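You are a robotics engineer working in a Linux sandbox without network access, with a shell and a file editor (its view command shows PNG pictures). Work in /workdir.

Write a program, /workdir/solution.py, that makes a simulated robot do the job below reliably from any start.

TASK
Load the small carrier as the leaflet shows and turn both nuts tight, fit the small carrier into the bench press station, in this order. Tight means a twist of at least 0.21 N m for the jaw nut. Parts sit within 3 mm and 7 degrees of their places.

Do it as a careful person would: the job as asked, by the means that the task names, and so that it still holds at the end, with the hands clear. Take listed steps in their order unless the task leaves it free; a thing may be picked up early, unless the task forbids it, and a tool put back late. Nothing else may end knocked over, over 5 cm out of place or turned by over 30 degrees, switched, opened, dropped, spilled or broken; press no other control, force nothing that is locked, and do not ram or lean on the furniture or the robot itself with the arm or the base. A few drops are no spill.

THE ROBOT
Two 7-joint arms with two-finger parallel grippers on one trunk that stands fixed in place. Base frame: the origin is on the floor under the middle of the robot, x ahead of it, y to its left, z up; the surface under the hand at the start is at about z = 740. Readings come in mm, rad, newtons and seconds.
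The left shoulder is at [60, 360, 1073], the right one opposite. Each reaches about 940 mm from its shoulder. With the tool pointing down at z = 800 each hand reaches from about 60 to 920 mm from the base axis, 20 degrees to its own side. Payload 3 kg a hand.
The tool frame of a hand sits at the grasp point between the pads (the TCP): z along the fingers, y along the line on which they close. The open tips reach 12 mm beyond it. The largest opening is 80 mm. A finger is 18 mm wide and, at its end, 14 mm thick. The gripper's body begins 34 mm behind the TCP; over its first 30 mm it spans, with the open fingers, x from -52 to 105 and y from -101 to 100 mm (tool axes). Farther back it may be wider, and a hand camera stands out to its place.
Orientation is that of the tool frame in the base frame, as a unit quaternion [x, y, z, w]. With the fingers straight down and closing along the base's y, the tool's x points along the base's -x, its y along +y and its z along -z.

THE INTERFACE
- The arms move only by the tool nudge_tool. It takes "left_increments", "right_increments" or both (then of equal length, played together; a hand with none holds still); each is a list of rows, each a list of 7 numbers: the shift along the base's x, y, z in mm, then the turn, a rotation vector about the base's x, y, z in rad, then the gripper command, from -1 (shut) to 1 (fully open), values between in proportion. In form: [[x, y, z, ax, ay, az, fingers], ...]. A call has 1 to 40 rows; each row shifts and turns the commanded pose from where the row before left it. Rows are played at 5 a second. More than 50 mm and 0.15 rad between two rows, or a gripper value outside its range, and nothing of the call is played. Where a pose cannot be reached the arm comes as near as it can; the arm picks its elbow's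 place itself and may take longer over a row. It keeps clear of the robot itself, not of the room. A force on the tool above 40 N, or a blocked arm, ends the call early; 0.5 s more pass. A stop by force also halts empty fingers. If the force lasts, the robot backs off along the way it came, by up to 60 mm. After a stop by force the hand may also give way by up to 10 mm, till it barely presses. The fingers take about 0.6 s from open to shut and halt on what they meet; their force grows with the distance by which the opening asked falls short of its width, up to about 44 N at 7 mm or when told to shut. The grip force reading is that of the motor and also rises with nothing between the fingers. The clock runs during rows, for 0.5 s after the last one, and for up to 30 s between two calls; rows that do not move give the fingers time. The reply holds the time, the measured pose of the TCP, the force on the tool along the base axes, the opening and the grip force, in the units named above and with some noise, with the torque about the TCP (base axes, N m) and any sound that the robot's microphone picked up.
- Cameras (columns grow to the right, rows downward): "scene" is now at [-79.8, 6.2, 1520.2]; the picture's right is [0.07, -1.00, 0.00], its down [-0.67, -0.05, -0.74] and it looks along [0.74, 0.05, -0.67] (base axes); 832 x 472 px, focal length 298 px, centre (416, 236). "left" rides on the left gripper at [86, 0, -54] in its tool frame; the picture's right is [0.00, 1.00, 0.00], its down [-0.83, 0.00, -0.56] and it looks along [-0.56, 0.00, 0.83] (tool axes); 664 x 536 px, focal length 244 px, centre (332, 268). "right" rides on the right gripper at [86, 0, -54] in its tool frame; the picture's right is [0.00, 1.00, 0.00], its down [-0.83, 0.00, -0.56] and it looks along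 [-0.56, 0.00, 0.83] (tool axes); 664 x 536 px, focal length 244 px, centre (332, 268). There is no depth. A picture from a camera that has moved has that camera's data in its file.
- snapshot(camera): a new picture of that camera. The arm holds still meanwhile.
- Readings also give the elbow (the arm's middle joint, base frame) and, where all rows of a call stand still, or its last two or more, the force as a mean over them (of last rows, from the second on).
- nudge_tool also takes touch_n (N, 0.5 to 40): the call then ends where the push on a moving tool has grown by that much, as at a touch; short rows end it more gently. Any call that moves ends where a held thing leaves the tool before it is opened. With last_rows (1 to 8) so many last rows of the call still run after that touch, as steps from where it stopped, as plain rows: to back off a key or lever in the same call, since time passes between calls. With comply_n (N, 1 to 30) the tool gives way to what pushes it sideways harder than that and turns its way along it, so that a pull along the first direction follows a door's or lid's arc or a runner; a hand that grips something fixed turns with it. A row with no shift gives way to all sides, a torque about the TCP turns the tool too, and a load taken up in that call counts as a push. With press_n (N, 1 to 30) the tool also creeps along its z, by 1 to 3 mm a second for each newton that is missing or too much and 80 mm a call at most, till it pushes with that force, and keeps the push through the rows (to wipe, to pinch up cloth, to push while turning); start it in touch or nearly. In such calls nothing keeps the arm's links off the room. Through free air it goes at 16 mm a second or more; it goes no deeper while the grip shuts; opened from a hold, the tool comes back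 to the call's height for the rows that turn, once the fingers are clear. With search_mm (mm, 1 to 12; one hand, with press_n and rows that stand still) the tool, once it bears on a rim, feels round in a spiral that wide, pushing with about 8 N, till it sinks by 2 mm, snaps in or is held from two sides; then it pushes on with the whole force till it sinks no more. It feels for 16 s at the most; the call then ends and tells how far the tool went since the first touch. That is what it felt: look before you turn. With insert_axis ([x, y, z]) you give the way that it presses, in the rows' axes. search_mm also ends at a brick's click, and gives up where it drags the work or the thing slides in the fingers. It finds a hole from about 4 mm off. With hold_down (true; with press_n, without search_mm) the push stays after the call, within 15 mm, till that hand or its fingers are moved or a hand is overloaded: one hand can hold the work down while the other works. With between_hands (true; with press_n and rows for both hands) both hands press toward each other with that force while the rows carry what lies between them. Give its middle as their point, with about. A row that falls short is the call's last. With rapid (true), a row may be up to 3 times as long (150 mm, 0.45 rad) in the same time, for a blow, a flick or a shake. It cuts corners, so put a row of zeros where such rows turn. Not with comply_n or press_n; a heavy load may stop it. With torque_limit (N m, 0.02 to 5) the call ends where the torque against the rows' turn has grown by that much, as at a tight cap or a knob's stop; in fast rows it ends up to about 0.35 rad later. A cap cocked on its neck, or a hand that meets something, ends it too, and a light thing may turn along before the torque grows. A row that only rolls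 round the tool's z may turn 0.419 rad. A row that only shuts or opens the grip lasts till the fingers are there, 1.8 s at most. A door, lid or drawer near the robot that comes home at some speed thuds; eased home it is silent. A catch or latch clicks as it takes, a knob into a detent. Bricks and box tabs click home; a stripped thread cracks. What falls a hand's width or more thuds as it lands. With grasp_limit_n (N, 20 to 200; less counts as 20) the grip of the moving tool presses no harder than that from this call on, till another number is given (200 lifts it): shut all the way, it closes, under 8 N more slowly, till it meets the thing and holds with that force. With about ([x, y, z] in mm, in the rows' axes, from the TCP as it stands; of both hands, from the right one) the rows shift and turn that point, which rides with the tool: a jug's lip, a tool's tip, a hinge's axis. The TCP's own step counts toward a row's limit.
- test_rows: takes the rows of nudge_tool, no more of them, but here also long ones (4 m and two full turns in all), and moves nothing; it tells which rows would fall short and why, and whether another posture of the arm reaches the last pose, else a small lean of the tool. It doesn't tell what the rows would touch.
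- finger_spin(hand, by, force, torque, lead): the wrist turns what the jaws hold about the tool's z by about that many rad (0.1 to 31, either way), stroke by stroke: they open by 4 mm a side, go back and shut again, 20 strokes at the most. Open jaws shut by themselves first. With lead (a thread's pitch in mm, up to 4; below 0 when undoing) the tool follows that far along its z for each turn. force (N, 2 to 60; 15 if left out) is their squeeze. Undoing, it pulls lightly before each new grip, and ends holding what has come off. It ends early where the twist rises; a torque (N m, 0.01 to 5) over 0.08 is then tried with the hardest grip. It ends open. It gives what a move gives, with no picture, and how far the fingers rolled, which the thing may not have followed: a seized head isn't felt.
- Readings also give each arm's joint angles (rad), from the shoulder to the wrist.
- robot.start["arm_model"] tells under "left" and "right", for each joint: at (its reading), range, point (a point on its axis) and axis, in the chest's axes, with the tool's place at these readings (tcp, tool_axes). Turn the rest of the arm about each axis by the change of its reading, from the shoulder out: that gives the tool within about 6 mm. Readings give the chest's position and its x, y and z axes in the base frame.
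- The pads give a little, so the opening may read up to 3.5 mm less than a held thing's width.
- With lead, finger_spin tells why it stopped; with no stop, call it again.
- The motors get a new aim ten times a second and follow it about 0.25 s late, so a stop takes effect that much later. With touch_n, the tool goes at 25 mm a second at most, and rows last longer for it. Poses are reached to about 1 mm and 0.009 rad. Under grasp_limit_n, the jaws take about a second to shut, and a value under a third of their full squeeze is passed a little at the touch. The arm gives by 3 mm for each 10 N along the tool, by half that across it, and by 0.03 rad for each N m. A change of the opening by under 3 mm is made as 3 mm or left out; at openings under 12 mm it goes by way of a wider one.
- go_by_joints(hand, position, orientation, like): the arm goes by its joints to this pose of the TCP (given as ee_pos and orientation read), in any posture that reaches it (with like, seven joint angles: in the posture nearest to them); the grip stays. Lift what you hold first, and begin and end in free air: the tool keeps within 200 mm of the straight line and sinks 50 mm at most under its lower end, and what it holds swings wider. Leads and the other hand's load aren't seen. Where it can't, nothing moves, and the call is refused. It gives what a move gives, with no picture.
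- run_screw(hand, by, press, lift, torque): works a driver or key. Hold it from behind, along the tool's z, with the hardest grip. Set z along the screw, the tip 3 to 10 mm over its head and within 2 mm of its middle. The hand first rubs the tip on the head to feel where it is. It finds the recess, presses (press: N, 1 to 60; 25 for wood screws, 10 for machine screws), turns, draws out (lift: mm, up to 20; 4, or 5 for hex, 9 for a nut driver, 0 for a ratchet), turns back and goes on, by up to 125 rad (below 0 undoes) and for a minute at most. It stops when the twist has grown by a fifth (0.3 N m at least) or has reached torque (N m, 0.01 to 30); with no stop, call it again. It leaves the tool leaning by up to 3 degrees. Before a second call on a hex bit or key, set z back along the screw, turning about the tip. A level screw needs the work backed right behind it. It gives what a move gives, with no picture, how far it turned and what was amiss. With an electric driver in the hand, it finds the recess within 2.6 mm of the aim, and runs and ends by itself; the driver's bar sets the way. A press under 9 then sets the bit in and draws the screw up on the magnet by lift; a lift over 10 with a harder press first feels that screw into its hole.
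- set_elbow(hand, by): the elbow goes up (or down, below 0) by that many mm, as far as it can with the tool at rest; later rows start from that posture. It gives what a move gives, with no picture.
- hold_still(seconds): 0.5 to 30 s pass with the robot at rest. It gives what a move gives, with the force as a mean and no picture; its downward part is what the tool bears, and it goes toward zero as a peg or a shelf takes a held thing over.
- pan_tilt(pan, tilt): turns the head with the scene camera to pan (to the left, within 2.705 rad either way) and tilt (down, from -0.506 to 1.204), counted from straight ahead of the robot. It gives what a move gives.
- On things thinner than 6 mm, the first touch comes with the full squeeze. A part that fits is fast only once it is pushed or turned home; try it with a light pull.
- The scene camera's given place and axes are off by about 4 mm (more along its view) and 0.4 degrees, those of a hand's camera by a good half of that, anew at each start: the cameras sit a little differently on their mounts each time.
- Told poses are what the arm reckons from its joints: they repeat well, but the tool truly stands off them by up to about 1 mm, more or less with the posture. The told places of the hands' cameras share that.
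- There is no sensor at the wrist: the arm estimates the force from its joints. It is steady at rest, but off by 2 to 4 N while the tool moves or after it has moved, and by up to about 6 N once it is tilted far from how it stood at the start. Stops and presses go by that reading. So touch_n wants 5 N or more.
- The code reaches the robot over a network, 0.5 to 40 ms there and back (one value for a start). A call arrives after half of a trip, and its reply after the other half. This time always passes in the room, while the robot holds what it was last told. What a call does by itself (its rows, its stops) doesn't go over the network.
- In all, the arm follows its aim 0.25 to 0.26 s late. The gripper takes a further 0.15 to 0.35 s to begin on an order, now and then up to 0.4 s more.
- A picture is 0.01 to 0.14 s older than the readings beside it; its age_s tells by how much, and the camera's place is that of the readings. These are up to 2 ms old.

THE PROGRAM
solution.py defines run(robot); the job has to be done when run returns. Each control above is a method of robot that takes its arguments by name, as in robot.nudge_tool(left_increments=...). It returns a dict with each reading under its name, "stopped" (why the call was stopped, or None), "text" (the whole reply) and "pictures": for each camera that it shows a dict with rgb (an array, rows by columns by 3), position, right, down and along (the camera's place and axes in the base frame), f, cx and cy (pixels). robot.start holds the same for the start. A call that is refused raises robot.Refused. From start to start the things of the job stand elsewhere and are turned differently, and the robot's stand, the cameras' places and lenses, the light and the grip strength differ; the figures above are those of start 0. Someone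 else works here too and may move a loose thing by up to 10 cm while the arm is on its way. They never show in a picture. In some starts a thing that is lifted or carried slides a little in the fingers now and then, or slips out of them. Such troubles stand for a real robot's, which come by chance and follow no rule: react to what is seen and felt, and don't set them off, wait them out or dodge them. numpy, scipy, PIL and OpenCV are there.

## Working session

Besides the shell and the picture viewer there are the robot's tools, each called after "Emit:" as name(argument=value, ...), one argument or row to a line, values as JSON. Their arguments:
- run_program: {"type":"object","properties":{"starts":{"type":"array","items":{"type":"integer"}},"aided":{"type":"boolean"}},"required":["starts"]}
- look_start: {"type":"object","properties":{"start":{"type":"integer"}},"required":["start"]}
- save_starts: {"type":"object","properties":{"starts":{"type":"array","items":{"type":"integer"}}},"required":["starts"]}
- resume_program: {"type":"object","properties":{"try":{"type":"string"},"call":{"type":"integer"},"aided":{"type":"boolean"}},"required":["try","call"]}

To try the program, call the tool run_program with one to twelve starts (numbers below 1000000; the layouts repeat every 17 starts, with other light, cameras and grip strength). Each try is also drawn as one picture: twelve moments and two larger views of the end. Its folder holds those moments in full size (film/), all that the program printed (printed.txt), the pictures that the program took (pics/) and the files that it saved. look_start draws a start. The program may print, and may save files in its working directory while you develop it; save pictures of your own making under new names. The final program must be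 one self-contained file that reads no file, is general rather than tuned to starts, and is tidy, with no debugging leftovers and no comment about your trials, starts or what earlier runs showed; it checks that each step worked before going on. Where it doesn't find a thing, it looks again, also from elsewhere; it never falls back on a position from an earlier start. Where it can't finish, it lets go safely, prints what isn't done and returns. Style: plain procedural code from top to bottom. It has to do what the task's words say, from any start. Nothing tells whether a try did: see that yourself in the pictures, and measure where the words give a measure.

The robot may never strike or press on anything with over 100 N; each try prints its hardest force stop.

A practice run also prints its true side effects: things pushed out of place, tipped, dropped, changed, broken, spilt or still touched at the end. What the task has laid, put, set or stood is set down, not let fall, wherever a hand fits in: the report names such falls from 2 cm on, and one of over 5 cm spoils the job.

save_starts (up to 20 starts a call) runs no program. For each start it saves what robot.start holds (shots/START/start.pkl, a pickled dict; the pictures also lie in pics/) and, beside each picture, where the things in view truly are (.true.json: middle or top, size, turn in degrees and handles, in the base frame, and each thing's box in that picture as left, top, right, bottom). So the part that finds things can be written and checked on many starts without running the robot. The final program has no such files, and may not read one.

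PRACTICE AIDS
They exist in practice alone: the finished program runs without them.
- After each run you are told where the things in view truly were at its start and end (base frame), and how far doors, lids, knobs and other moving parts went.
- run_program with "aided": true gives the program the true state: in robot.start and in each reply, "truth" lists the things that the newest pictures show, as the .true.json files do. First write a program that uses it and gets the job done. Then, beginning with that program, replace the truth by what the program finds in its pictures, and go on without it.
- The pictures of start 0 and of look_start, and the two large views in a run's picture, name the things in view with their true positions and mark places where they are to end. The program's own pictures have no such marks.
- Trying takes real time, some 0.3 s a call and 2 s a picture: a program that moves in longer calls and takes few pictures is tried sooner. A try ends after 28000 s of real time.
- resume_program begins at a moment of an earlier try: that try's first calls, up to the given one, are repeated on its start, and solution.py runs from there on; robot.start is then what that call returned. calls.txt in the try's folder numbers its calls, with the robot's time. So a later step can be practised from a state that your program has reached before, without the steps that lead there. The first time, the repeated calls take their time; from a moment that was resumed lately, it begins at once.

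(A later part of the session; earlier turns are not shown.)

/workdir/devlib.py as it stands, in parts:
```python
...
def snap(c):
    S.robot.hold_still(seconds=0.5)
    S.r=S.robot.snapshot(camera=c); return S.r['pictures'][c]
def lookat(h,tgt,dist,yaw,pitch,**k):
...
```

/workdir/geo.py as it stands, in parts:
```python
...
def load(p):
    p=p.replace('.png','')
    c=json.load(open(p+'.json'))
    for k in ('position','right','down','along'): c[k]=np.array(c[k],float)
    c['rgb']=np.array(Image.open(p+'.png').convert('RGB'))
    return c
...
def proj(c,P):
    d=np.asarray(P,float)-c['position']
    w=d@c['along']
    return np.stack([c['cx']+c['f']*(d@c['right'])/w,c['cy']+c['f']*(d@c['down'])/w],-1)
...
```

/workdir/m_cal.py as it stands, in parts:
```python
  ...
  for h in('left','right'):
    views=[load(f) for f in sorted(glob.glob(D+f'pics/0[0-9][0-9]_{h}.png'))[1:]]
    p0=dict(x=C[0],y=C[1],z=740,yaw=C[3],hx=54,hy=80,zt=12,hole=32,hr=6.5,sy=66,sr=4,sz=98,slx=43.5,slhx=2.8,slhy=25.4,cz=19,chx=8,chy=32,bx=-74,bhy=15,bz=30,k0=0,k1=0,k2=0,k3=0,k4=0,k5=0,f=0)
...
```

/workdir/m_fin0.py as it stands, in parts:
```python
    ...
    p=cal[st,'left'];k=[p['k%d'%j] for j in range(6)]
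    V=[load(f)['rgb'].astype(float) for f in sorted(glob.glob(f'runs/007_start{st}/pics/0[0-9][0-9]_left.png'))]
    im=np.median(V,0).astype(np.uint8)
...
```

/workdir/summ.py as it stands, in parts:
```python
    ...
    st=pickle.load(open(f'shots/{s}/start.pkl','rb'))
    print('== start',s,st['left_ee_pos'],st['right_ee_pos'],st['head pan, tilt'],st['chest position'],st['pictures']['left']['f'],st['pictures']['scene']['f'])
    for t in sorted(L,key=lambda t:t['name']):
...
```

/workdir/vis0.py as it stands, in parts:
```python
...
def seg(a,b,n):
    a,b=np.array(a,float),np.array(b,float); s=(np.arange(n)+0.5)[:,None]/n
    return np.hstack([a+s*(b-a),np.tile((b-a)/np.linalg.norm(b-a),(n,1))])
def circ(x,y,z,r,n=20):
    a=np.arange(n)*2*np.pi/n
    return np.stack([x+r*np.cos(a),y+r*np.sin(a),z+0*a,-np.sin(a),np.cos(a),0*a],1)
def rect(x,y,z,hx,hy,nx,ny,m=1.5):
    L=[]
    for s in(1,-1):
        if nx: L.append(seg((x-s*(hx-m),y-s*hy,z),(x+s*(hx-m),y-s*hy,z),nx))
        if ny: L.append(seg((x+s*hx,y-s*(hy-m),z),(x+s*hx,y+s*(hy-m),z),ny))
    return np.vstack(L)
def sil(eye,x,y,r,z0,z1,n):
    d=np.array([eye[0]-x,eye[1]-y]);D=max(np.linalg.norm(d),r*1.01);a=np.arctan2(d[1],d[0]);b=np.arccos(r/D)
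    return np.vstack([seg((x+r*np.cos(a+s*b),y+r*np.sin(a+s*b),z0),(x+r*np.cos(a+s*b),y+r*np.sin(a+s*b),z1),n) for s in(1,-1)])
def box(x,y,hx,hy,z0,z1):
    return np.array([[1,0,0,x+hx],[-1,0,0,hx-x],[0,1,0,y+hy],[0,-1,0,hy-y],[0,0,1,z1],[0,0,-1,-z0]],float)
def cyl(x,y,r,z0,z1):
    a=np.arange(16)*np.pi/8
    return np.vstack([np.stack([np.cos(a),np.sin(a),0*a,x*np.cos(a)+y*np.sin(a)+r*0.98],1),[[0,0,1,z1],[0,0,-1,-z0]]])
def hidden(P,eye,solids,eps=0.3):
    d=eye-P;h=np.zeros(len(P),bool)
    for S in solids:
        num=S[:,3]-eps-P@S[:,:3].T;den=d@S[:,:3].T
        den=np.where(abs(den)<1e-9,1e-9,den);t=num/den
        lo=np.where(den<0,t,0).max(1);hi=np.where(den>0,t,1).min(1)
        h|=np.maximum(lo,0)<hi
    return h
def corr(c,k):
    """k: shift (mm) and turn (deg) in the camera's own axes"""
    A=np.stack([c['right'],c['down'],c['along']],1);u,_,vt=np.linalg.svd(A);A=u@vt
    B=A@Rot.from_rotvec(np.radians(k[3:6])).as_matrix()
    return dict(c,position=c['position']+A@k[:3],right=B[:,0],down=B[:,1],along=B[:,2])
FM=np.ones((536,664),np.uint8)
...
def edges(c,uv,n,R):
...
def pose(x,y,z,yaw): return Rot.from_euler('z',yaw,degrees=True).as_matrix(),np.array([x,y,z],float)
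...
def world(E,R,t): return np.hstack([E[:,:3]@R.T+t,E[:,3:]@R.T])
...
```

View /workdir/pics/a.png

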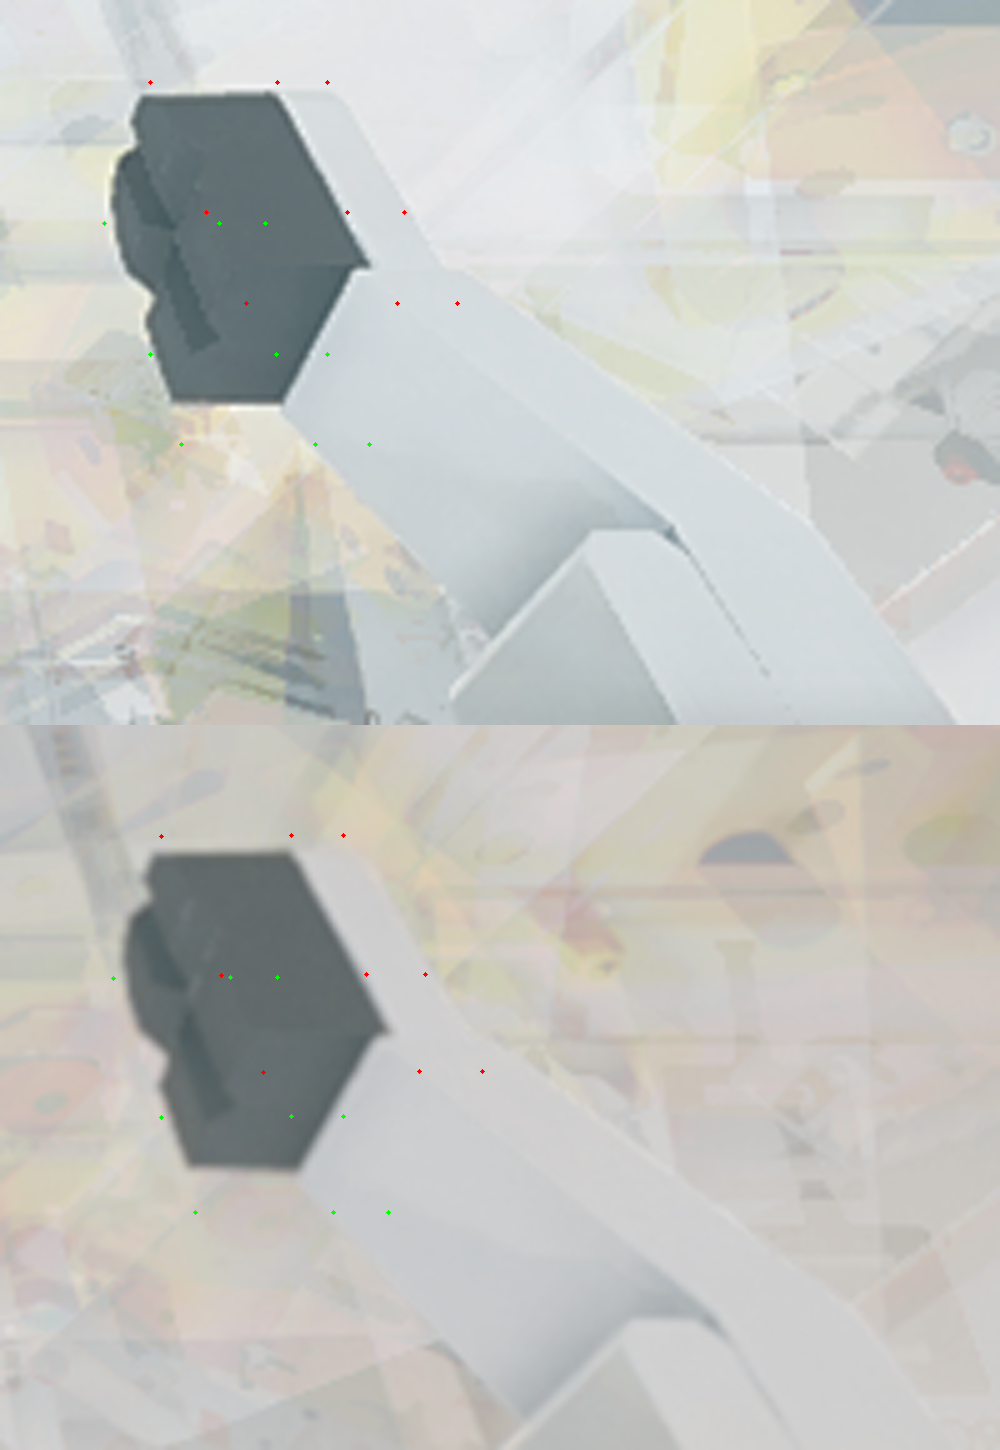

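```bash
cd /workdir && cat > m_cal2.py <<'EOF'
from vis0 import *
import glob,sys,pickle
from scipy.optimize import least_squares
def toolcam(k,f=244.5):
    a=np.radians(34.2)
    c=dict(position=np.array([86.,0,-54]),right=np.array([0,1.,0]),down=np.array([-np.cos(a),0,-np.sin(a)]),along=np.array([-np.sin(a),0,np.cos(a)]),f=f,cx=332.,cy=268.)
    return corr(c,np.array(k))
s0=pickle.load(open('shots/0/start.pkl','rb'))
R=Rot.from_quat(s0['left_orientation']).as_matrix();c=s0['pictures']['left']
print(R.T@(np.array(c['position'])-s0['left_ee_pos']),np.degrees(np.arctan2(*(R.T@c['along'])[[0,2]])))
def pad(m):
    E=[]
    for s in(1,-1):
        E+=[seg((9,s*41,m[0]),(9,s*48,m[0]),8),seg((9,s*m[1],10),(9,s*m[2],-2.5),12),seg((7,s*m[3],-4),(-7,s*m[4],-4),10),seg((-9,s*43,m[5]),(-9,s*48,m[5]),7),seg((-9,s*m[6],1.5),(-9,s*m[6],-3),4)]
    return np.vstack(E)
m0=np.array([11,49.5,49.5,48.5,49.5,-4,40.])
def meas(c,v,E,R):
    uv=proj(c,E[:,:3]);t=proj(c,E[:,:3]+0.1*E[:,3:])-uv;t/=np.linalg.norm(t,axis=1)[:,None]+1e-12
    n=np.stack([t[:,1],-t[:,0]],1);ui=np.clip(uv.astype(int),0,[663,535])
    off,g=edges(v,uv,n,R);return uv+off[:,None]*n,n,g,ui,uv
def carE(eye):
    E=[rect(0,0,12,54,80,20,30,5),rect(0,0,0,54,80,20,30,5)]
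    S=[box(0,0,54,80,0,12),box(-64,0,10,15,0,30),box(-110,0,38,13,9,36),box(-150,0,3,22,0,46)]
    for s in(1,-1):
        E+=[circ(0,s*32,12,6.45),rect(s*43.5,0,19,2.55,25.2,2,14),rect(s*43.5,0,19,8,32,4,14),sil(eye,0,s*66,3.65,20,78,12)]
        S+=[box(s*43.5,0,8,32,0,19),cyl(0,s*66,3.65,0,97)]
    E=np.vstack(E);return E[~hidden(E[:,:3],eye,S)]
cams=[]
for st in (1,3,4,12,13,14):
  D=f'runs/007_start{st}/';C=np.load(D+'C.npy')
  for h in('left','right'):
    V=[load(f) for f in sorted(glob.glob(D+f'pics/0[0-9][0-9]_{h}.png'))]
    med=dict(rgb=np.median([v['rgb'] for v in V],0).astype(np.uint8))
    cams.append(dict(st=st,h=h,V=V[1:],med=med,k=np.zeros(7),P=np.r_[C[:2],740,C[3]],d=np.zeros((len(V)-1,3))))
FS=float(sys.argv[1])
def fitcam(q,m,R,usecar=True,usepad=True):
    k=q['k'];obs=[]
    E=pad(m);tp,n,g,_,_=meas(toolcam(k[:6],244.5+k[6]),q['med'],E,R);q['po']=(tp,n)
    if usecar:
      Rm,t=pose(*q['P'])
      for i,v in enumerate(q['V']):
        c=corr(v,k[:6]);c['position']=c['position']+q['d'][i];c['f']=v['f']+k[6];El=carE(Rm.T@(c['position']-t))
        a,b,g,ui,uv=meas(c,v,world(El,Rm,t),R);ok=(g>5)&(FM[ui[:,1],ui[:,0]]>0)&(uv.min(1)>4)&(uv[:,0]<660)
        obs.append((El[ok,:3],a[ok],b[ok]))
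    def res(x):
        k=x[:7];P=x[7:11];d=x[11:].reshape(-1,3);r=[k/[2.5,2.5,5,.25,.25,.25,FS],[(P[2]-740)/0.5],d.ravel()/0.2,(P-q['P'])*0.01]
        rr=[]
        if usepad: rr.append(((proj(toolcam(k[:6],244.5+k[6]),E[:,:3])-tp)*n).sum(1))
        Rm,t=pose(*P)
        for i,(El,a,b) in enumerate(obs):
            c=corr(q['V'][i],k[:6]);c['position']=c['position']+d[i];c['f']=244.5+k[6]
            rr.append(((proj(c,El@Rm.T+t)-a)*b).sum(1))
        rr=np.concatenate(rr);s=max(.4,R/4);q['rr']=rr
        return np.concatenate(r+[np.sign(rr)*s*np.sqrt(np.log1p((rr/s)**2))/0.6])
    x=least_squares(res,np.r_[k,q['P'],q['d'].ravel()],max_nfev=6,method='trf',x_scale='jac').x
    q['k'],q['P'],q['d']=x[:7],x[7:11],x[11:].reshape(-1,3)
m=m0.copy()
for q in cams:
    for R in(12,10,6,4): fitcam(q,m,R,usecar=False)
    print(q['st'],q['h'],q['k'])
for R in(4,3,2,2):
    for q in cams: fitcam(q,m,R,usepad=False)
for q in cams:
    E=pad(m);k=q['k'];c=toolcam(k[:6],244.5+k[6]);tp,n,g,_,_=meas(c,q['med'],E,6);q['po']=(tp,n)
    mm=least_squares(lambda x:((proj(c,pad(x[:7])[:,:3]+[0,x[7],0])-tp)*n).sum(1),np.r_[m,0],loss='cauchy',f_scale=.4).x
    q['m']=mm
    print(q['st'],q['h'],q['k'],q['P'],'d',q['d'].std(0),'rms',np.median(abs(q['rr'])).round(2),'| pad',mm)
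m=np.median([q['m'] for q in cams],0)[:7];print(m)
for it in range(4):
    for q in cams: fitcam(q,m,3 if it==0 else 2)
    m=least_squares(lambda x:np.concatenate([((proj(toolcam(q['k'][:6],244.5+q['k'][6]),pad(x)[:,:3])-q['po'][0])*q['po'][1]).sum(1) for q in cams]),m,loss='cauchy',f_scale=.4).x
print(m)
for q in cams:
    k=q['k'].copy();P=q['P'];d=q['d'].std(0);rr=np.median(abs(q['rr'][:82]));fitcam(q,m,2,usecar=False);fitcam(q,m,2,usecar=False)
    print(q['st'],q['h'],k,P,'d',d,rr.round(2),'| pad only',q['k'])
EOF
time python m_cal2.py 0.01
```

```text
[ 86.21   0.3  -54.53] -34.26073996446477
1 left [ 0.72 -3.01 -1.34 -0.07  0.09  0.15  0.  ]
1 right [ 1.67  0.46  1.87 -0.17 -0.    0.04  0.  ]
3 left [-0.78 -1.52  1.8   0.2  -1.01 -1.92 -0.  ]
3 right [-0.12  1.19  2.99 -0.21 -0.1  -0.21  0.  ]
4 left [-1.15  1.27  3.5   0.29 -0.09 -0.7   0.  ]
4 right [ 1.02 -2.27  4.54 -0.11 -0.05 -0.09  0.  ]
12 left [ 1.19 -0.67  4.17 -0.29  0.12  0.03  0.  ]
12 right [ 0.77 -1.28  0.47  0.18  0.86  1.61 -0.  ]
13 left [ 1.13  1.3   1.45 -0.18  0.04 -0.03  0.  ]
13 right [-0.86 -1.6  -0.84 -0.27 -0.05  0.16 -0.  ]
14 left [ 2.91 -2.74  2.17 -0.26 -0.13 -0.36  0.  ]
14 right [ 0.3   0.56 -0.65 -0.26 -0.06 -0.13  0.  ]
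1 left [ 0.89 -2.66 -1.54  0.08 -0.03  0.21 -0.  ] [702.   122.35 739.96   0.92] d [0.1  0.1  0.05] rms 0.14 | pad [10.71 49.46 49.59 48.89 48.95 -4.16 40.39 -0.13]
1 right [ 1.55  1.35  0.83 -0.06  0.01 -0.03 -0.  ] [702.43 124.23 740.     1.01] d [0.06 0.07 0.06] rms 0.13 | pad [ 9.54 49.35 49.63 49.9  49.92 -5.22 40.37 -0.07]
3 left [-4.85 -1.84  8.39  0.13  0.32  0.3  -0.  ] [717.55  94.06 737.59   3.55] d [0.33 0.54 0.18] rms 0.39 | pad [11.64 48.97 48.38 48.5  49.76 -3.79 39.79 -0.39]
3 right [-0.33  2.28  1.52 -0.03 -0.02 -0.26 -0.  ] [716.16  97.13 739.75   4.24] d [0.11 0.07 0.1 ] rms 0.14 | pad [ 9.31 49.47 49.72 50.29 50.28 -5.48 40.48 -0.  ]
4 left [-0.36 -0.99  6.72  0.25 -0.07 -0.03 -0.  ] [723.04  48.22 739.97  -2.65] d [0.09 0.12 0.12] rms 0.19 | pad [10.35 49.47 49.62 49.37 49.37 -4.42 40.49  0.14]
4 right [ 1.14 -1.98  4.16 -0.12 -0.06 -0.06  0.  ] [722.51  47.43 740.19  -2.7 ] d [0.08 0.08 0.05] rms 0.11 | pad [10.38 49.44 49.54 49.31 49.41 -4.54 40.25  0.07]
12 left [ 1.44  0.38  3.66  0.06  0.09  0.07 -0.  ] [720.17  87.53 740.37 -12.88] d [0.11 0.09 0.12] rms 0.2 | pad [10.01 49.29 49.46 49.32 49.31 -4.54 40.45  0.17]
12 right [-0.84 -1.99  3.57 -0.25  0.81 -0.48  0.  ] [720.36  87.66 740.9  -12.02] d [0.69 0.73 0.29] rms 0.32 | pad [10.88 48.54 48.73 47.46 49.11 -5.15 38.76  0.7 ]
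13 left [ 1.21  1.87  1.04  0.02 -0.05  0.    0.  ] [701.68  51.28 739.97   4.17] d [0.09 0.09 0.09] rms 0.13 | pad [10.41 49.5  49.56 49.11 49.11 -4.39 40.36 -0.1 ]
13 right [-1.01 -0.22 -1.69  0.02  0.01  0.14 -0.  ] [702.85  51.11 740.     4.05] d [0.06 0.1  0.06] rms 0.3 | pad [ 9.33 49.16 49.44 49.8  49.76 -5.11 40.44 -0.  ]
14 left [ 2.98 -1.96  1.41 -0.01 -0.24 -0.43 -0.  ] [713.5   49.81 739.99  -8.04] d [0.1  0.13 0.16] rms 0.19 | pad [10.05 49.48 49.61 49.47 49.55 -4.59 40.53 -0.11]
14 right [ 0.39  1.98 -1.87  0.05 -0.14 -0.21 -0.  ] [713.85  49.47 739.95  -8.07] d [0.05 0.02 0.08] rms 0.18 | pad [ 9.18 49.3  49.57 49.99 50.05 -5.3  40.47 -0.04]
[10.2  49.39 49.57 49.35 49.48 -4.57 40.42]
[10.16 49.41 49.58 49.39 49.36 -4.58 40.42]
1 left [ 1.11 -2.34 -1.91  0.1  -0.08  0.24  0.  ] [702.02 122.35 740.35   0.89] d [0.1  0.13 0.05] 0.11 | pad only [ 0.7  -2.29 -1.95  0.13  0.1   0.15  0.  ]
1 right [ 1.79  0.99  1.31 -0.07 -0.05  0.06 -0.  ] [702.49 124.24 739.45   0.9 ] d [0.09 0.04 0.06] 0.08 | pad only [1.65 1.16 1.26 0.03 0.02 0.05 0.  ]
3 left [-4.96 -1.83  8.75  0.    0.36  0.33  0.  ] [717.83  93.53 737.91   3.68] d [0.49 0.52 0.18] 0.54 | pad only [-4.43 -1.84  8.41  0.1   0.14  0.4  -0.  ]
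3 right [-0.34  1.85  2.39 -0.03 -0.01 -0.26 -0.  ] [716.33  97.2  738.87   4.25] d [0.06 0.13 0.09] 0.07 | pad only [-0.13  1.86  2.42 -0.02 -0.1  -0.21  0.  ]
4 left [-0.75 -0.83  6.72  0.27  0.01 -0.12 -0.  ] [723.03  48.19 740.    -2.53] d [0.1  0.12 0.12] 0.14 | pad only [-0.76 -1.18  6.92  0.04  0.02 -0.13 -0.  ]
4 right [ 0.99 -1.92  4.14 -0.12 -0.03 -0.09 -0.  ] [722.52  47.41 740.22  -2.66] d [0.08 0.08 0.05] 0.13 | pad only [ 1.   -1.57  4.    0.1  -0.03 -0.09 -0.  ]
12 left [1.08 0.23 3.59 0.02 0.16 0.02 0.  ] [720.14  87.53 740.44 -12.8 ] d [0.09 0.12 0.12] 0.09 | pad only [ 1.18  0.08  3.62 -0.06  0.12  0.03  0.  ]
12 right [-1.57 -2.04  2.87 -0.32  0.9  -0.35  0.  ] [720.32  87.33 741.5  -12.04] d [0.71 0.65 0.31] 0.49 | pad only [ 0.13 -1.76  2.3   0.07  0.19  0.33 -0.  ]
13 left [ 1.39  2.02  0.84  0.03 -0.08  0.02  0.  ] [701.7   51.27 740.17   4.15] d [0.1  0.1  0.09] 0.12 | pad only [ 1.13  1.97  0.85  0.    0.03 -0.03  0.  ]
13 right [-0.9  -0.81 -1.42 -0.03 -0.03  0.18 -0.  ] [702.77  51.04 739.62   3.99] d [0.06 0.1  0.05] 0.09 | pad only [-0.83 -0.88 -1.41 -0.07 -0.06  0.19  0.  ]
14 left [ 3.36 -1.92  1.56  0.01 -0.33 -0.3  -0.  ] [713.53  49.82 739.85  -8.2 ] d [0.1  0.13 0.16] 0.12 | pad only [ 2.92 -1.96  1.6  -0.02 -0.12 -0.34  0.  ]
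14 right [ 0.63  1.43 -1.31  0.03 -0.21 -0.1  -0.  ] [713.88  49.47 739.3   -8.2 ] d [0.05 0.03 0.08] 0.13 | pad only [ 0.29  1.29 -1.24 -0.06 -0.05 -0.13  0.  ]
real	0m19.140s
user	0m31.551s
sys	0m0.686s
```

```bash
cd /workdir && cat > t.py <<'EOF'
from vis0 import *
import pickle
for st in range(17):
    s0=pickle.load(open(f'shots/{st}/start.pkl','rb'));o=[]
    for h in('left','right'):
        R=Rot.from_quat(s0[h+'_orientation']).as_matrix();c=s0['pictures'][h]
        o+=[*(R.T@(np.array(c['position'])-s0[h+'_ee_pos'])),np.degrees(np.arctan2(*(R.T@c['along'])[[0,2]])),c['f']]
    print(st,np.array(o),s0['pictures']['scene']['f'],s0['left_orientation'])
EOF
python t.py
```

```text
0 [ 86.21   0.3  -54.53 -34.26 244.5   87.01  -0.23 -53.83 -34.24 244.5 ] 297.5 [0.0, 1.0, 0.0, -0.001]
1 [ 85.2    0.   -54.6  -34.19 244.5   85.     0.8  -54.1  -34.14 244.5 ] 377.0 [0.0, 1.0, 0.0, 0.0]
2 [ 86.1    0.17 -54.6  -34.22 244.5   86.2   -0.03 -54.2  -34.2  244.5 ] 295.5 [-0.001, 1.0, 0.0, 0.0]
3 [ 85.8    0.03 -54.7  -34.14 244.5   86.3    0.65 -54.3  -34.13 244.5 ] 300.5 [0.001, 1.0, 0.0, 0.0]
4 [ 85.8    0.1  -54.9  -34.19 244.5   86.39  -0.4  -54.37 -34.12 244.5 ] 313.9 [0.0, 1.0, 0.0, 0.0]
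5 [ 85.6   -0.43 -54.5  -34.2  244.5   84.9   -0.5  -54.3  -34.12 244.5 ] 381.6 [-0.001, 1.0, 0.0, 0.0]
6 [ 85.4   -0.23 -54.6  -34.28 244.5   84.7    0.13 -54.   -34.21 244.5 ] 338.7 [-0.001, 1.0, 0.0, 0.0]
7 [ 85.59  -0.03 -54.97 -34.24 244.5   85.8   -0.7  -54.4  -34.23 244.5 ] 312.2 [-0.001, 1.0, 0.0, 0.001]
8 [ 85.4    0.   -54.5  -34.32 244.5   85.3    0.3  -54.3  -34.23 244.5 ] 321.4 [0.0, 1.0, 0.0, 0.0]
9 [ 85.9    0.17 -54.4  -34.22 244.5   86.2    0.47 -54.2  -34.22 244.5 ] 382.4 [-0.001, 1.0, 0.0, 0.0]
10 [ 85.71   0.29 -54.83 -34.17 244.5   86.6   -0.63 -54.1  -34.24 244.5 ] 373.5 [0.002, 1.0, 0.003, -0.001]
11 [ 85.6   -0.03 -54.6  -34.28 244.5   86.    -0.6  -54.7  -34.29 244.5 ] 297.8 [-0.001, 1.0, 0.0, 0.0]
12 [ 85.39   0.1  -54.47 -34.11 244.5   85.1    0.6  -54.1  -34.15 244.5 ] 312.6 [0.0, 1.0, 0.0, 0.001]
13 [ 85.4    0.2  -54.7  -34.25 244.5   85.4    0.43 -54.   -34.25 244.5 ] 342.3 [0.0, 1.0, 0.0, 0.0]
14 [ 85.9   -0.67 -54.7  -34.13 244.5   85.6   -0.9  -54.4  -34.13 244.5 ] 321.7 [0.001, 1.0, 0.0, 0.0]
15 [ 85.3    0.07 -54.7  -34.29 244.5   85.29   0.57 -54.07 -34.28 244.5 ] 325.9 [-0.001, 1.0, 0.0, 0.0]
16 [ 85.6    0.2  -54.6  -34.27 244.5   85.3    0.9  -54.1  -34.29 244.5 ] 370.0 [0.0, 1.0, 0.0, 0.0]
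```

```bash
cd /workdir && cat > devlib.py <<'EOF'
import numpy as np, time, json, pickle
from scipy.spatial.transform import Rotation as Rot
np.set_printoptions(precision=2,suppress=True,linewidth=160)
DOWN=np.array([[-1.,0,0],[0,1,0],[0,0,-1]])
class S: pass
def Rz(d): return Rot.from_euler('z',d,degrees=True).as_matrix()
def Ry(d): return Rot.from_euler('y',d,degrees=True).as_matrix()
def Rx(d): return Rot.from_euler('x',d,degrees=True).as_matrix()
def mat(a): return Rot.from_rotvec([a[1],a[2],0],degrees=True).as_matrix()@Rz(a[0])@DOWN
def ang(R,near):
    z=-R[:,2];ax=np.cross([0,0,1.],z);n=np.linalg.norm(ax);w=ax/max(n,1e-9)*np.arctan2(n,z[2])
    M=Rot.from_rotvec(-w).as_matrix()@R@DOWN;y=np.degrees(np.arctan2(M[1,0],M[0,0]))
    return np.array([near+(y-near+180)%360-180,*np.degrees(w[:2])])
def lean(az,by): return np.array([by*np.sin(np.radians(az)),-by*np.cos(np.radians(az))])
def init(robot):
    S.robot=robot; S.r=robot.start; S.g={h:min(1,robot.start[h+'_grip_width']/40-1) for h in('left','right')}
    S.cmd={h:(pos(h),ang(rot(h),-70 if h=='left' else 80)) for h in('left','right')}; S.q=False; S.log=[]; S.T={}
    S.truth=S.r.get('truth',[])
def pos(h): return np.array(S.r[h+'_ee_pos'])
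def rot(h): return Rot.from_quat(S.r[h+'_orientation']).as_matrix()
def show(h,tag=''):
    r=S.r
    if not S.q or r['stopped']: print(tag,h[0],'t',r['t'],pos(h),ang(rot(h),S.cmd[h][1][0]),'F',r[h+'_ft_force'],'T',r[h+'_ft_torque'],'w',r[h+'_grip_width'],r[h+'_gripper_force'],r['stopped'] or '')
def sync(h): S.cmd[h]=(pos(h),ang(rot(h),S.cmd[h][1][0]))
def call(h,rows,**k):
    S.r=S.robot.nudge_tool(**{h+'_increments':[[float(x) for x in r] for r in rows]},**k)
def go(h,p,a=None,step=45,astep=8,w=None,tag='go',**k):
    p0,a0=S.cmd[h];p=np.array(p,float)
    a=a0 if a is None else np.array([a,0,0.]) if np.isscalar(a) else np.array(a,float)
    n=int(max(1,np.ceil(np.linalg.norm(p-p0)/step),np.ceil(np.linalg.norm(a-a0)/astep)))
    if w is not None: S.g[h]=w/40-1
    M=[mat(a0+(a-a0)*i/n) for i in range(n+1)]
    rows=[[*((p-p0)/n),*Rot.from_matrix(M[i+1]@M[i].T).as_rotvec(),S.g[h]] for i in range(n)]
    for i in range(0,len(rows),40):
        call(h,rows[i:i+40],**k)
        if S.r['stopped']: break
    S.cmd[h]=(p,a)
    if S.r['stopped'] or np.linalg.norm(p-pos(h))>6: sync(h)
    if tag: show(h,tag)
    return S.r
def grip(h,w,tag='grip',**k):
    S.g[h]=w/40-1;call(h,[[0]*6+[S.g[h]]]*3,**k);show(h,tag)
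def settle(h,p,tol=0.25,n=4):
    for i in range(n):
        e=np.array(p)-pos(h)
        if np.linalg.norm(e[:2])<tol and abs(e[2])<1:break
        go(h,S.cmd[h][0]+e,tag='')
    print('   settle',i,np.array(p)-pos(h),'cmd-off',S.cmd[h][0]-pos(h))
def press(h,n=5,tag='press',**k):
    call(h,[[0]*6+[S.g[h]]]*n,**k);sync(h);show(h,tag);print('     ',S.r['text'].split('\n')[0][:400]);txt()
def txt():
    for l in S.r['text'].split('\n'):
        if not l.startswith(('left_','right_','t:','chest','head pan')): print('     >',l[:300])
def still(t=0.5): S.r=S.robot.hold_still(seconds=t)
def snap(c,tag=''):
    still()
    S.r=S.robot.snapshot(camera=c)
    p=S.r['pictures'][c];S.log.append(dict(tag=tag,cam=c,pic={k:v for k,v in p.items() if k!='rgb'},r={k:v for k,v in S.r.items() if k!='pictures'}));pickle.dump(S.log,open('log.pkl','wb'))
    S.truth=S.r.get('truth',[])
    return p
def truth(name,near=None):
    L=[t for t in S.truth if t['name']==name]
    if near is not None: L.sort(key=lambda t:np.linalg.norm(np.array(t['centre'][:2])-near[:2]))
    return L
def tr(name,near=None):
    for t in truth(name,near)[:1 if near is not None else 9]: print('   truth',name,t['centre'],t['yaw'],'tilt',t['tilt'],t['foot_top_z'])
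def carrier():
    t=truth('small carrier')[0];a=t['yaw']+90
    C=np.array(t['centre'])+Rz(a)@[49.5,0,0];C[2]=0
    return C,a
EOF
cat > e6.py <<'EOF'
def run(robot):
    init(robot);h='left'
    T0=S.truth
    C,a=carrier();print(C,a)
    go('right',[500,-330,1000])
    G=C+Rz(a)@[-88,0,0]
    go(h,G+[0,0,900],a,w=60);go(h,G+[0,0,800],step=30)
    go(h,G+[0,0,763],step=10,touch_n=8);still();show(h,'before')
    grip(h,0);snap(h);tr('small carrier')
    go(h,G+[0,0,803],step=8);still(1);show(h,'lifted');snap(h);tr('small carrier')
    still(3);show(h,'lifted');snap(h);tr('small carrier')
    N=np.array([640,90,0.]);G=N+[-88,0,0]
    go(h,G+[0,0,803],0,step=20,astep=4);snap(h);tr('small carrier')
    go(h,G+[0,0,760],step=5,touch_n=10);txt()
    grip(h,60);go(h,G+[0,0,900]);snap(h);tr('small carrier')
EOF
cat devlib.py e6.py > solution.py
```

```text
(no output)
```

Emit:
run_program(
  starts=[1],
  aided=true,
)

```text
start 1: the program ran to its end; ended at 29 s after 23 calls; force stops 0; side effects: none; picture: runs/008_start1/film.png
truly, at the start (base frame, mm): small carrier middle [653.0, 122.0, 789.0], turned -89.0 degrees; carrier dowel middle [652.0, 483.0, 757.0], turned -105.0 degrees; side plate middle [703.0, 444.0, 767.0], turned -105.0 degrees; carrier dowel middle [640.0, 440.0, 757.0], turned -105.0 degrees; side plate middle [678.0, 347.0, 767.0], turned -105.0 degrees; nylon pad middle [777.0, 309.0, 758.0], turned -105.0 degrees; finned head middle [808.0, 429.0, 781.0], turned -105.0 degrees; clamp jaw middle [769.0, -145.0, 763.0], turned -107.0 degrees; short guide middle [667.0, -44.0, 764.0], turned -107.0 degrees; guide drift middle [641.0, -128.0, 761.0], turned -107.0 degrees; short guide middle [654.0, -86.0, 764.0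], turned -107.0 degrees; guide drift middle [628.0, -170.0, 761.0], turned -107.0 degrees; jaw nut middle [717.0, -87.0, 765.0], turned -107.0 degrees; jaw nut middle [693.0, -163.0, 765.0], turned -107.0 degrees; bench press station top [910.0, 90.0, 770.0], turned -90.0 degrees; jaw board middle [710.0, -127.0, 752.0], turned -107.0 degrees
truly, at the end (base frame, mm): small carrier middle [590.0, 90.0, 789.0], turned -90.0 degrees; side plate middle [703.0, 444.0, 767.0], turned -105.0 degrees; carrier dowel middle [640.0, 440.0, 757.0], turned -105.0 degrees; side plate middle [678.0, 347.0, 767.0], turned -105.0 degrees; nylon pad middle [777.0, 309.0, 758.0], turned -105.0 degrees; finned head middle [808.0, 429.0, 781.0], turned -105.0 degrees; clamp jaw middle [769.0, -145.0, 763.0], turned -107.0 degrees; short guide middle [667.0, -44.0, 764.0], turned -107.0 degrees; guide drift middle [641.0, -128.0, 761.0], turned -107.0 degrees; short guide middle [654.0, -86.0, 764.0], turned -107.0 degrees; guide drift middle [628.0, -170.0, 761.0], turned -107.0 degrees; jaw nut middle [717.0, -87.0, 765.0], turned -107.0 degrees; jaw nut middle [693.0, -163.0, 765.0], turned -107.0 degrees; bench press station top [910.0, 90.0, 770.0], turned -90.0 degrees; jaw board middle [710.0, -127.0, 752.0], turned -107.0 degrees; head board middle [734.0, 384.0, 747.0], turned -105.0 degrees
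[702.49 122.86   0.  ] 1.0
go r t 1.8 [ 499.6 -329.9 1000.2] [ 0.    0.23 -0.23] F [-1.4, 1.3, -0.5] T [0.02, -0.06, -0.08] w 80.0 0.0 
go l t 3.9 [615.3 120.9 900.3] [ 1.03 -0.11 -0.  ] F [0.8, 0.2, 2.9] T [-0.04, 0.17, -0.08] w 60.0 0.1 
go l t 5.2 [614.8 120.9 800.5] [ 1.03 -0.11 -0.  ] F [-0.5, 0.1, 1.6] T [0.1, -0.07, 0.0] w 60.0 0.0 
go l t 7.2 [615.1 120.7 763.6] [ 1.03 -0.11 -0.  ] F [1.4, 1.3, 3.2] T [-0.1, 0.19, -0.05] w 60.0 0.1 
before l t 8.2 [615.  120.9 763.1] [ 1.03 -0.11 -0.  ] F [0.2, 0.5, 2.8] T [0.07, 0.06, -0.09] w 60.0 0.0 
grip l t 10.0 [614.9 121.  763.1] [ 1.03 -0.    0.11] F [1.5, -0.9, 1.5] T [0.18, 0.27, -0.06] w 28.0 33.8 
   truth small carrier [652.0, 122.0, 789.0] -89.0 tilt 0 [740.0, 838.0]
go l t 12.6 [615.2 121.2 803.2] [ 1.03 -0.23 -0.  ] F [-0.2, -1.6, -7.2] T [0.09, 0.4, -0.2] w 28.0 34.3 
lifted l t 14.1 [615.2 121.1 803. ] [ 1.03 -0.23 -0.  ] F [-0.3, -1.6, -7.1] T [0.09, 0.38, -0.19] w 28.0 33.7 
   truth small carrier [653.0, 123.0, 829.0] -89.0 tilt 0 [780.0, 878.0]
lifted l t 18.7 [615.2 121.1 803. ] [ 1.03 -0.23 -0.  ] F [-0.4, -1.5, -7.1] T [0.09, 0.38, -0.19] w 28.0 34.0 
   truth small carrier [653.0, 123.0, 829.0] -89.0 tilt 0 [780.0, 878.0]
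go l t 21.1 [552.4  89.7 803.2] [-0.23  0.   -0.  ] F [1.7, 0.0, -7.5] T [0.1, 0.57, 0.06] w 28.0 34.2 
   truth small carrier [590.0, 90.0, 829.0] -90.0 tilt 0 [779.0, 878.0]
go l t 25.1 [552.4  89.7 763.1] [-0.11 -0.   -0.23] F [0.5, -2.8, -5.7] T [0.23, 0.44, -0.18] w 28.0 34.0 stopped in row 9 (left hand): the force on the tool changed by as much as was asked; the commanded pose now lies on the row's line, as far along as the tool got
     > left joints allow a turn about the tool's z of: [4.887, -2.269]
     > stopped in row 9 (left hand): the force on the tool changed by as much as was asked; the commanded pose now lies on the row's line, as far along as the tool got
grip l t 26.8 [552.7  89.4 763.1] [-0.11 -0.   -0.23] F [-1.1, -2.3, 0.2] T [0.2, -0.04, -0.07] w 60.0 0.1 
go l t 28.1 [551.9  89.7 899.4] [-0.11 -0.   -0.23] F [1.0, -0.3, 0.1] T [0.03, 0.08, -0.14] w 60.0 0.0 
   truth small carrier [590.0, 90.0, 789.0] -90.0 tilt 0 [740.0, 838.0]
```

```bash
cd /workdir && cat > e7.py <<'EOF'
def pick(h,name,P,yaw,z,wopen,up=900,off=(0,0,0),ln=(0,0)):
    P=np.array([P[0],P[1],0.])+off;a=[yaw,*ln]
    go(h,[*S.cmd[h][0][:2],max(up,S.cmd[h][0][2])],tag='')
    go(h,P+[0,0,up],a,w=wopen,tag='')
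    go(h,P+[0,0,z+40],tag='');settle(h,P+[0,0,z+40]);snap(h,'pre '+name)
    go(h,S.cmd[h][0]-[0,0,40],step=10,touch_n=8,tag='down')
    grip(h,0);go(h,S.cmd[h][0]+[0,0,30],step=10,tag='');go(h,P+[0,0,up],tag='up');snap(h,'held '+name);tr(name,P)
def put(h,name,P,yaw,z,wopen,up=900,hov=22,off=(0,0,0),force=12,tol=1.5):
    P=np.array([P[0],P[1],0.]);Q=P+off
    go(h,Q+[0,0,up],yaw,tag='');go(h,Q+[0,0,z+hov],step=25,tag='');settle(h,Q+[0,0,z+hov]);snap(h,'hover '+name);show(h,'hover');tr(name,P);print('   aim',P)
    go(h,S.cmd[h][0]-[0,0,hov+2],step=3,touch_n=7,tag='ins')
    if pos(h)[2]>z+tol:
        press(h,5,press_n=force,search_mm=4)
    snap(h,'in '+name);tr(name,P)
    grip(h,wopen);go(h,S.cmd[h][0]+[0,0,30],step=10,tag='');go(h,Q+[0,0,up],tag='');snap(h,'after '+name);tr(name,P);tr('small carrier')
def run(robot):
    init(robot);h='left'
    T0=S.truth
    get=lambda n:[t for t in T0 if t['name']==n]
    C,a=carrier()
    go('right',[500,-330,1000],tag='')
    G=C+Rz(a)@[-88,0,0]
    go(h,G+[0,0,900],a,w=60,tag='');go(h,G+[0,0,763],step=30,tag='')
    grip(h,0)
    go(h,G+[0,0,783],step=8,tag='')
    N=np.array([640,100,0.]);G=N+[-88,0,0]
    go(h,G+[0,0,783],0,step=20,astep=4,tag='')
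    go(h,G+[0,0,760],step=5,touch_n=10,tag='')
    grip(h,60);go(h,G+[0,0,900],tag='');snap(h);tr('small carrier')
    C,a=carrier();print(C,a)
    at=lambda x,y:C+Rz(a)@[x,y,0]
    for t,y,yaw in zip(get('carrier dowel'),(32,-32),(-70,70)):
        pick(h,'carrier dowel',t['centre'],t['yaw']+90,768,30)
        put(h,'carrier dowel',at(0,y),a+yaw,768,24,hov=16)
    t=get('nylon pad')[0]
    pick(h,'nylon pad',t['centre'],t['yaw'],766.5,72,off=Rz(t['yaw'])@[4,0,0])
    put(h,'nylon pad',at(0,0),a-90,771.5,60,off=Rz(a-90)@[4,0,0],hov=18)
    for t,x in zip(get('side plate'),(43.5,-43.5)):
        pick(h,'side plate',t['centre'],t['yaw'],787,24)
        put(h,'side plate',at(x,0),a-90,787,16,hov=22)
    t=get('finned head')[0]
    pick(h,'finned head',t['centre'],t['yaw'],804,66,up=920)
    put(h,'finned head',at(0,0),a-90,810,60,hov=18,up=920)
    go(h,[550,400,1000],-30)
EOF
cat devlib.py e7.py > solution.py
```

```text
(no output)
```

Emit:
run_program(
  starts=[1],
  aided=true,
)

```text
start 1: the program crashed; ended at 35 s after 30 calls; force stops 0; side effects: sc dowel0 is still touched; picture: runs/009_start1/film.png
truly, at the start (base frame, mm): small carrier middle [653.0, 122.0, 789.0], turned -89.0 degrees; carrier dowel middle [652.0, 483.0, 757.0], turned -105.0 degrees; side plate middle [703.0, 444.0, 767.0], turned -105.0 degrees; carrier dowel middle [640.0, 440.0, 757.0], turned -105.0 degrees; side plate middle [678.0, 347.0, 767.0], turned -105.0 degrees; nylon pad middle [777.0, 309.0, 758.0], turned -105.0 degrees; finned head middle [808.0, 429.0, 781.0], turned -105.0 degrees; clamp jaw middle [769.0, -145.0, 763.0], turned -107.0 degrees; short guide middle [667.0, -44.0, 764.0], turned -107.0 degrees; guide drift middle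 [641.0, -128.0, 761.0], turned -107.0 degrees; short guide middle [654.0, -86.0, 764.0], turned -107.0 degrees; guide drift middle [628.0, -170.0, 761.0], turned -107.0 degrees; jaw nut middle [717.0, -87.0, 765.0], turned -107.0 degrees; jaw nut middle [693.0, -163.0, 765.0], turned -107.0 degrees; bench press station top [910.0, 90.0, 770.0], turned -90.0 degrees; jaw board middle [710.0, -127.0, 752.0], turned -107.0 degrees
truly, at the end (base frame, mm): small carrier middle [591.0, 100.0, 789.0], turned -90.0 degrees; carrier dowel middle [641.0, 133.0, 773.0], turned -159.0 degrees; side plate middle [703.0, 444.0, 767.0], turned -105.0 degrees; side plate middle [678.0, 347.0, 767.0], turned -105.0 degrees; nylon pad middle [777.0, 309.0, 758.0], turned -105.0 degrees; finned head middle [808.0, 429.0, 781.0], turned -105.0 degrees; clamp jaw middle [769.0, -145.0, 763.0], turned -107.0 degrees; short guide middle [667.0, -44.0, 764.0], turned -107.0 degrees; guide drift middle [641.0, -128.0, 761.0], turned -107.0 degrees; short guide middle [654.0, -86.0, 764.0], turned -107.0 degrees; guide drift middle [628.0, -170.0, 761.0], turned -107.0 degrees; jaw nut middle [717.0, -87.0, 765.0], turned -107.0 degrees; jaw nut middle [693.0, -163.0, 765.0], turned -107.0 degrees; bench press station top [910.0, 90.0, 770.0], turned -90.0 degrees; head board middle [734.0, 384.0, 747.0], turned -105.0 degrees; jaw board middle [710.0, -127.0, 752.0], turned -107.0 degrees
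grip l t 7.1 [614.9 120.8 763.1] [ 1.03 -0.    0.11] F [0.5, 0.2, 2.0] T [0.46, 0.28, 0.09] w 28.0 34.2 
grip l t 13.1 [552.9  99.2 763.1] [-0.23 -0.   -0.11] F [-0.9, -0.3, 0.9] T [0.11, -0.04, -0.15] w 60.0 0.1 
   truth small carrier [591.0, 100.0, 789.0] -90.0 tilt 0 [740.0, 838.0]
[640.5 100.    0. ] 0.0
   settle 3 [-0.1  0.   0.1] cmd-off [ 0.  -1.1  0.4]
down l t 25.8 [651.9 482.9 768.2] [-14.82  -0.11   0.01] F [0.0, -2.0, 0.0] T [0.14, 0.06, 0.17] w 30.0 0.0 
grip l t 27.3 [651.9 482.9 768.4] [-14.82  -0.11   0.01] F [0.0, -1.7, 0.4] T [0.14, 0.05, 0.17] w 11.0 34.6 
up l t 29.6 [651.4 483.7 899.3] [-14.7   -0.21   0.14] F [0.8, 0.8, 0.8] T [-0.02, 0.13, -0.17] w 11.0 33.6 
   truth carrier dowel [652.0, 484.0, 889.0] -105.0 tilt 1 [876.0, 902.0]
   settle 0 [-0.2 -0.1  0. ] cmd-off [-0.2 -0.1  0. ]
Traceback (most recent call last):
  File "solution.py", line 104, in run
    put(h,'carrier dowel',at(0,y),a+yaw,768,24,hov=16)
    ~~~^^^^^^^^^^^^^^^^^^^^^^^^^^^^^^^^^^^^^^^^^^^^^^^
  File "solution.py", line 80, in put
    go(h,Q+[0,0,up],yaw,tag='');go(h,Q+[0,0,z+hov],step=25,tag='');settle(h,Q+[0,0,z+hov]);snap(h,'hover '+name);show(h,'hover');tr(name,P);print('   aim',P)
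                                                                                                                 ~~~~^^^^^^^^^^^
  File "solution.py", line 23, in show
    if not S.q or r['stopped']: print(tag,h[0],'t',r['t'],pos(h),ang(rot(h),S.cmd[h][1][0]),'F',r[h+'_ft_force'],'T',r[h+'_ft_torque'],'w',r[h+'_grip_width'],r[h+'_gripper_force'],r['stopped'] or '')
                                                   ~^^^^^
KeyError: 't'
```

```bash
cd /workdir && python - <<'EOF'
s=open('devlib.py').read()
s=s.replace("""    S.r=S.robot.snapshot(camera=c)
    p=S.r['pictures'][c];""","""    r=S.robot.snapshot(camera=c)
    p=r['pictures'][c];""").replace("S.truth=S.r.get('truth',[])\n    return p","S.truth=r.get('truth',[])\n    return p")
s=s.replace("print('     ',S.r['text'].split('\\n')[0][:400]);","").replace("'t:','chest','head pan')","'t:','chest','head pan','left j','right j')")
open('devlib.py','w').write(s)
EOF
cat devlib.py e7.py > solution.py
```

```text
(no output)
```

Emit:
run_program(
  starts=[1],
  aided=true,
)

```text
start 1: the program ran to its end; ended at 229 s after 183 calls; force stops 0; side effects: none; picture: runs/010_start1/film.png
truly, at the start (base frame, mm): small carrier middle [653.0, 122.0, 789.0], turned -89.0 degrees; carrier dowel middle [652.0, 483.0, 757.0], turned -105.0 degrees; side plate middle [703.0, 444.0, 767.0], turned -105.0 degrees; carrier dowel middle [640.0, 440.0, 757.0], turned -105.0 degrees; side plate middle [678.0, 347.0, 767.0], turned -105.0 degrees; nylon pad middle [777.0, 309.0, 758.0], turned -105.0 degrees; finned head middle [808.0, 429.0, 781.0], turned -105.0 degrees; clamp jaw middle [769.0, -145.0, 763.0], turned -107.0 degrees; short guide middle [667.0, -44.0, 764.0], turned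 -107.0 degrees; guide drift middle [641.0, -128.0, 761.0], turned -107.0 degrees; short guide middle [654.0, -86.0, 764.0], turned -107.0 degrees; guide drift middle [628.0, -170.0, 761.0], turned -107.0 degrees; jaw nut middle [717.0, -87.0, 765.0], turned -107.0 degrees; jaw nut middle [693.0, -163.0, 765.0], turned -107.0 degrees; bench press station top [910.0, 90.0, 770.0], turned -90.0 degrees; jaw board middle [710.0, -127.0, 752.0], turned -107.0 degrees
truly, at the end (base frame, mm): small carrier middle [591.0, 101.0, 789.0], turned -90.0 degrees; side plate middle [684.0, 101.0, 766.0], turned -90.0 degrees; side plate middle [597.0, 100.0, 766.0], turned -90.0 degrees; nylon pad middle [641.0, 100.0, 756.0], turned -90.0 degrees; finned head middle [640.0, 100.0, 787.0], turned -90.0 degrees; clamp jaw middle [769.0, -145.0, 763.0], turned -107.0 degrees; short guide middle [667.0, -44.0, 764.0], turned -107.0 degrees; guide drift middle [641.0, -128.0, 761.0], turned -107.0 degrees; short guide middle [654.0, -86.0, 764.0], turned -107.0 degrees; guide drift middle [628.0, -170.0, 761.0], turned -107.0 degrees; jaw nut middle [717.0, -87.0, 765.0], turned -107.0 degrees; jaw nut middle [693.0, -163.0, 765.0], turned -107.0 degrees; bench press station top [910.0, 90.0, 770.0], turned -90.0 degrees; head board middle [734.0, 384.0, 747.0], turned -105.0 degrees; jaw board middle [710.0, -127.0, 752.0], turned -107.0 degrees
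, 0.02] w 4.6 33.7 
up l t 182.1 [678.3 348.9 896. ] [-104.54    0.02    0.16] F [-0.5, -0.7, -0.2] T [0.1, 0.03, -0.11] w 4.6 33.5 
   truth side plate [678.0, 348.0, 876.0] -104.0 tilt 0 [853.0, 899.0]
   settle 3 [ 0.2  0.2 -0.3] cmd-off [-0.4 -0.6  3.6]
hover l t 190.2 [596.8  99.8 809.2] [-89.6    0.32   0.16] F [1.5, -0.4, -0.1] T [0.12, 0.1, -0.22] w 4.6 34.1 
   truth side plate [597.0, 100.0, 789.0] -90.0 tilt 0 [766.0, 812.0]
   aim [597. 100.   0.]
ins l t 192.7 [596.7 100.3 786.1] [-89.6    0.32   0.16] F [1.5, 0.7, 0.5] T [-0.17, 0.16, -0.22] w 4.6 34.2 stopped in row 8 (left hand): the force on the tool changed by as much as was asked; the commanded pose now lies on the row's line, as far along as the tool got
   truth side plate [597.0, 100.0, 766.0] -90.0 tilt 0 [743.0, 789.0]
grip l t 195.2 [596.7 100.3 786.1] [-89.6    0.32   0.16] F [1.1, 0.4, 0.5] T [-0.17, 0.17, -0.21] w 15.5 0.1 
   truth side plate [597.0, 100.0, 766.0] -90.0 tilt 0 [743.0, 789.0]
   truth small carrier [591.0, 101.0, 789.0] -90.0 tilt 0 [740.0, 838.0]
   settle 3 [ 0.5 -0.2 -0.6] cmd-off [ 0.9 -0.7 -0.1]
down l t 208.8 [807.6 428.3 804.1] [-104.79   -0.02   -0.16] F [-0.8, -1.5, 1.7] T [0.01, -0.01, -0.11] w 66.1 0.1 
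grip l t 210.3 [807.8 427.9 804.2] [-104.79    0.     -0.  ] F [-3.0, -3.0, 2.5] T [0.22, -0.1, -0.06] w 45.8 33.8 
up l t 212.7 [807.5 428.8 919.7] [-104.79   -0.05    0.25] F [2.3, -0.8, -4.6] T [0.05, 0.13, -0.16] w 45.8 34.5 
   truth finned head [807.0, 430.0, 896.0] -105.0 tilt 0 [869.0, 924.0]
   settle 1 [ 0.  -0.1  0.4] cmd-off [0.3 0.  0.2]
hover l t 219.1 [640.5 100.1 827.7] [-90.16  -0.08   0.24] F [1.6, 0.4, -6.2] T [0.03, 0.08, 0.14] w 45.8 34.4 
   truth finned head [640.0, 100.0, 804.0] -90.0 tilt 0 [777.0, 832.0]
   aim [640.5 100.    0. ]
ins l t 221.5 [640.7 100.2 810.1] [-90.16  -0.16   0.  ] F [0.2, -1.8, -4.9] T [0.4, 0.02, -0.08] w 45.8 33.9 stopped in row 7 (left hand): the force on the tool changed by as much as was asked; the commanded pose now lies on the row's line, as far along as the tool got
   truth finned head [640.0, 100.0, 787.0] -90.0 tilt 0 [760.0, 814.0]
grip l t 223.9 [640.1 100.2 810.2] [-90.16  -0.16   0.  ] F [1.3, -1.8, 1.8] T [0.25, -0.03, -0.1] w 59.9 0.0 
   truth finned head [640.0, 100.0, 787.0] -90.0 tilt 0 [760.0, 814.0]
   truth small carrier [591.0, 101.0, 789.0] -90.0 tilt 0 [740.0, 838.0]
go l t 229.2 [ 550.3  399.8 1000.5] [-29.66  -0.31  -0.27] F [0.3, -0.1, 0.7] T [0.05, 0.13, -0.05] w 59.9 0.0
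```

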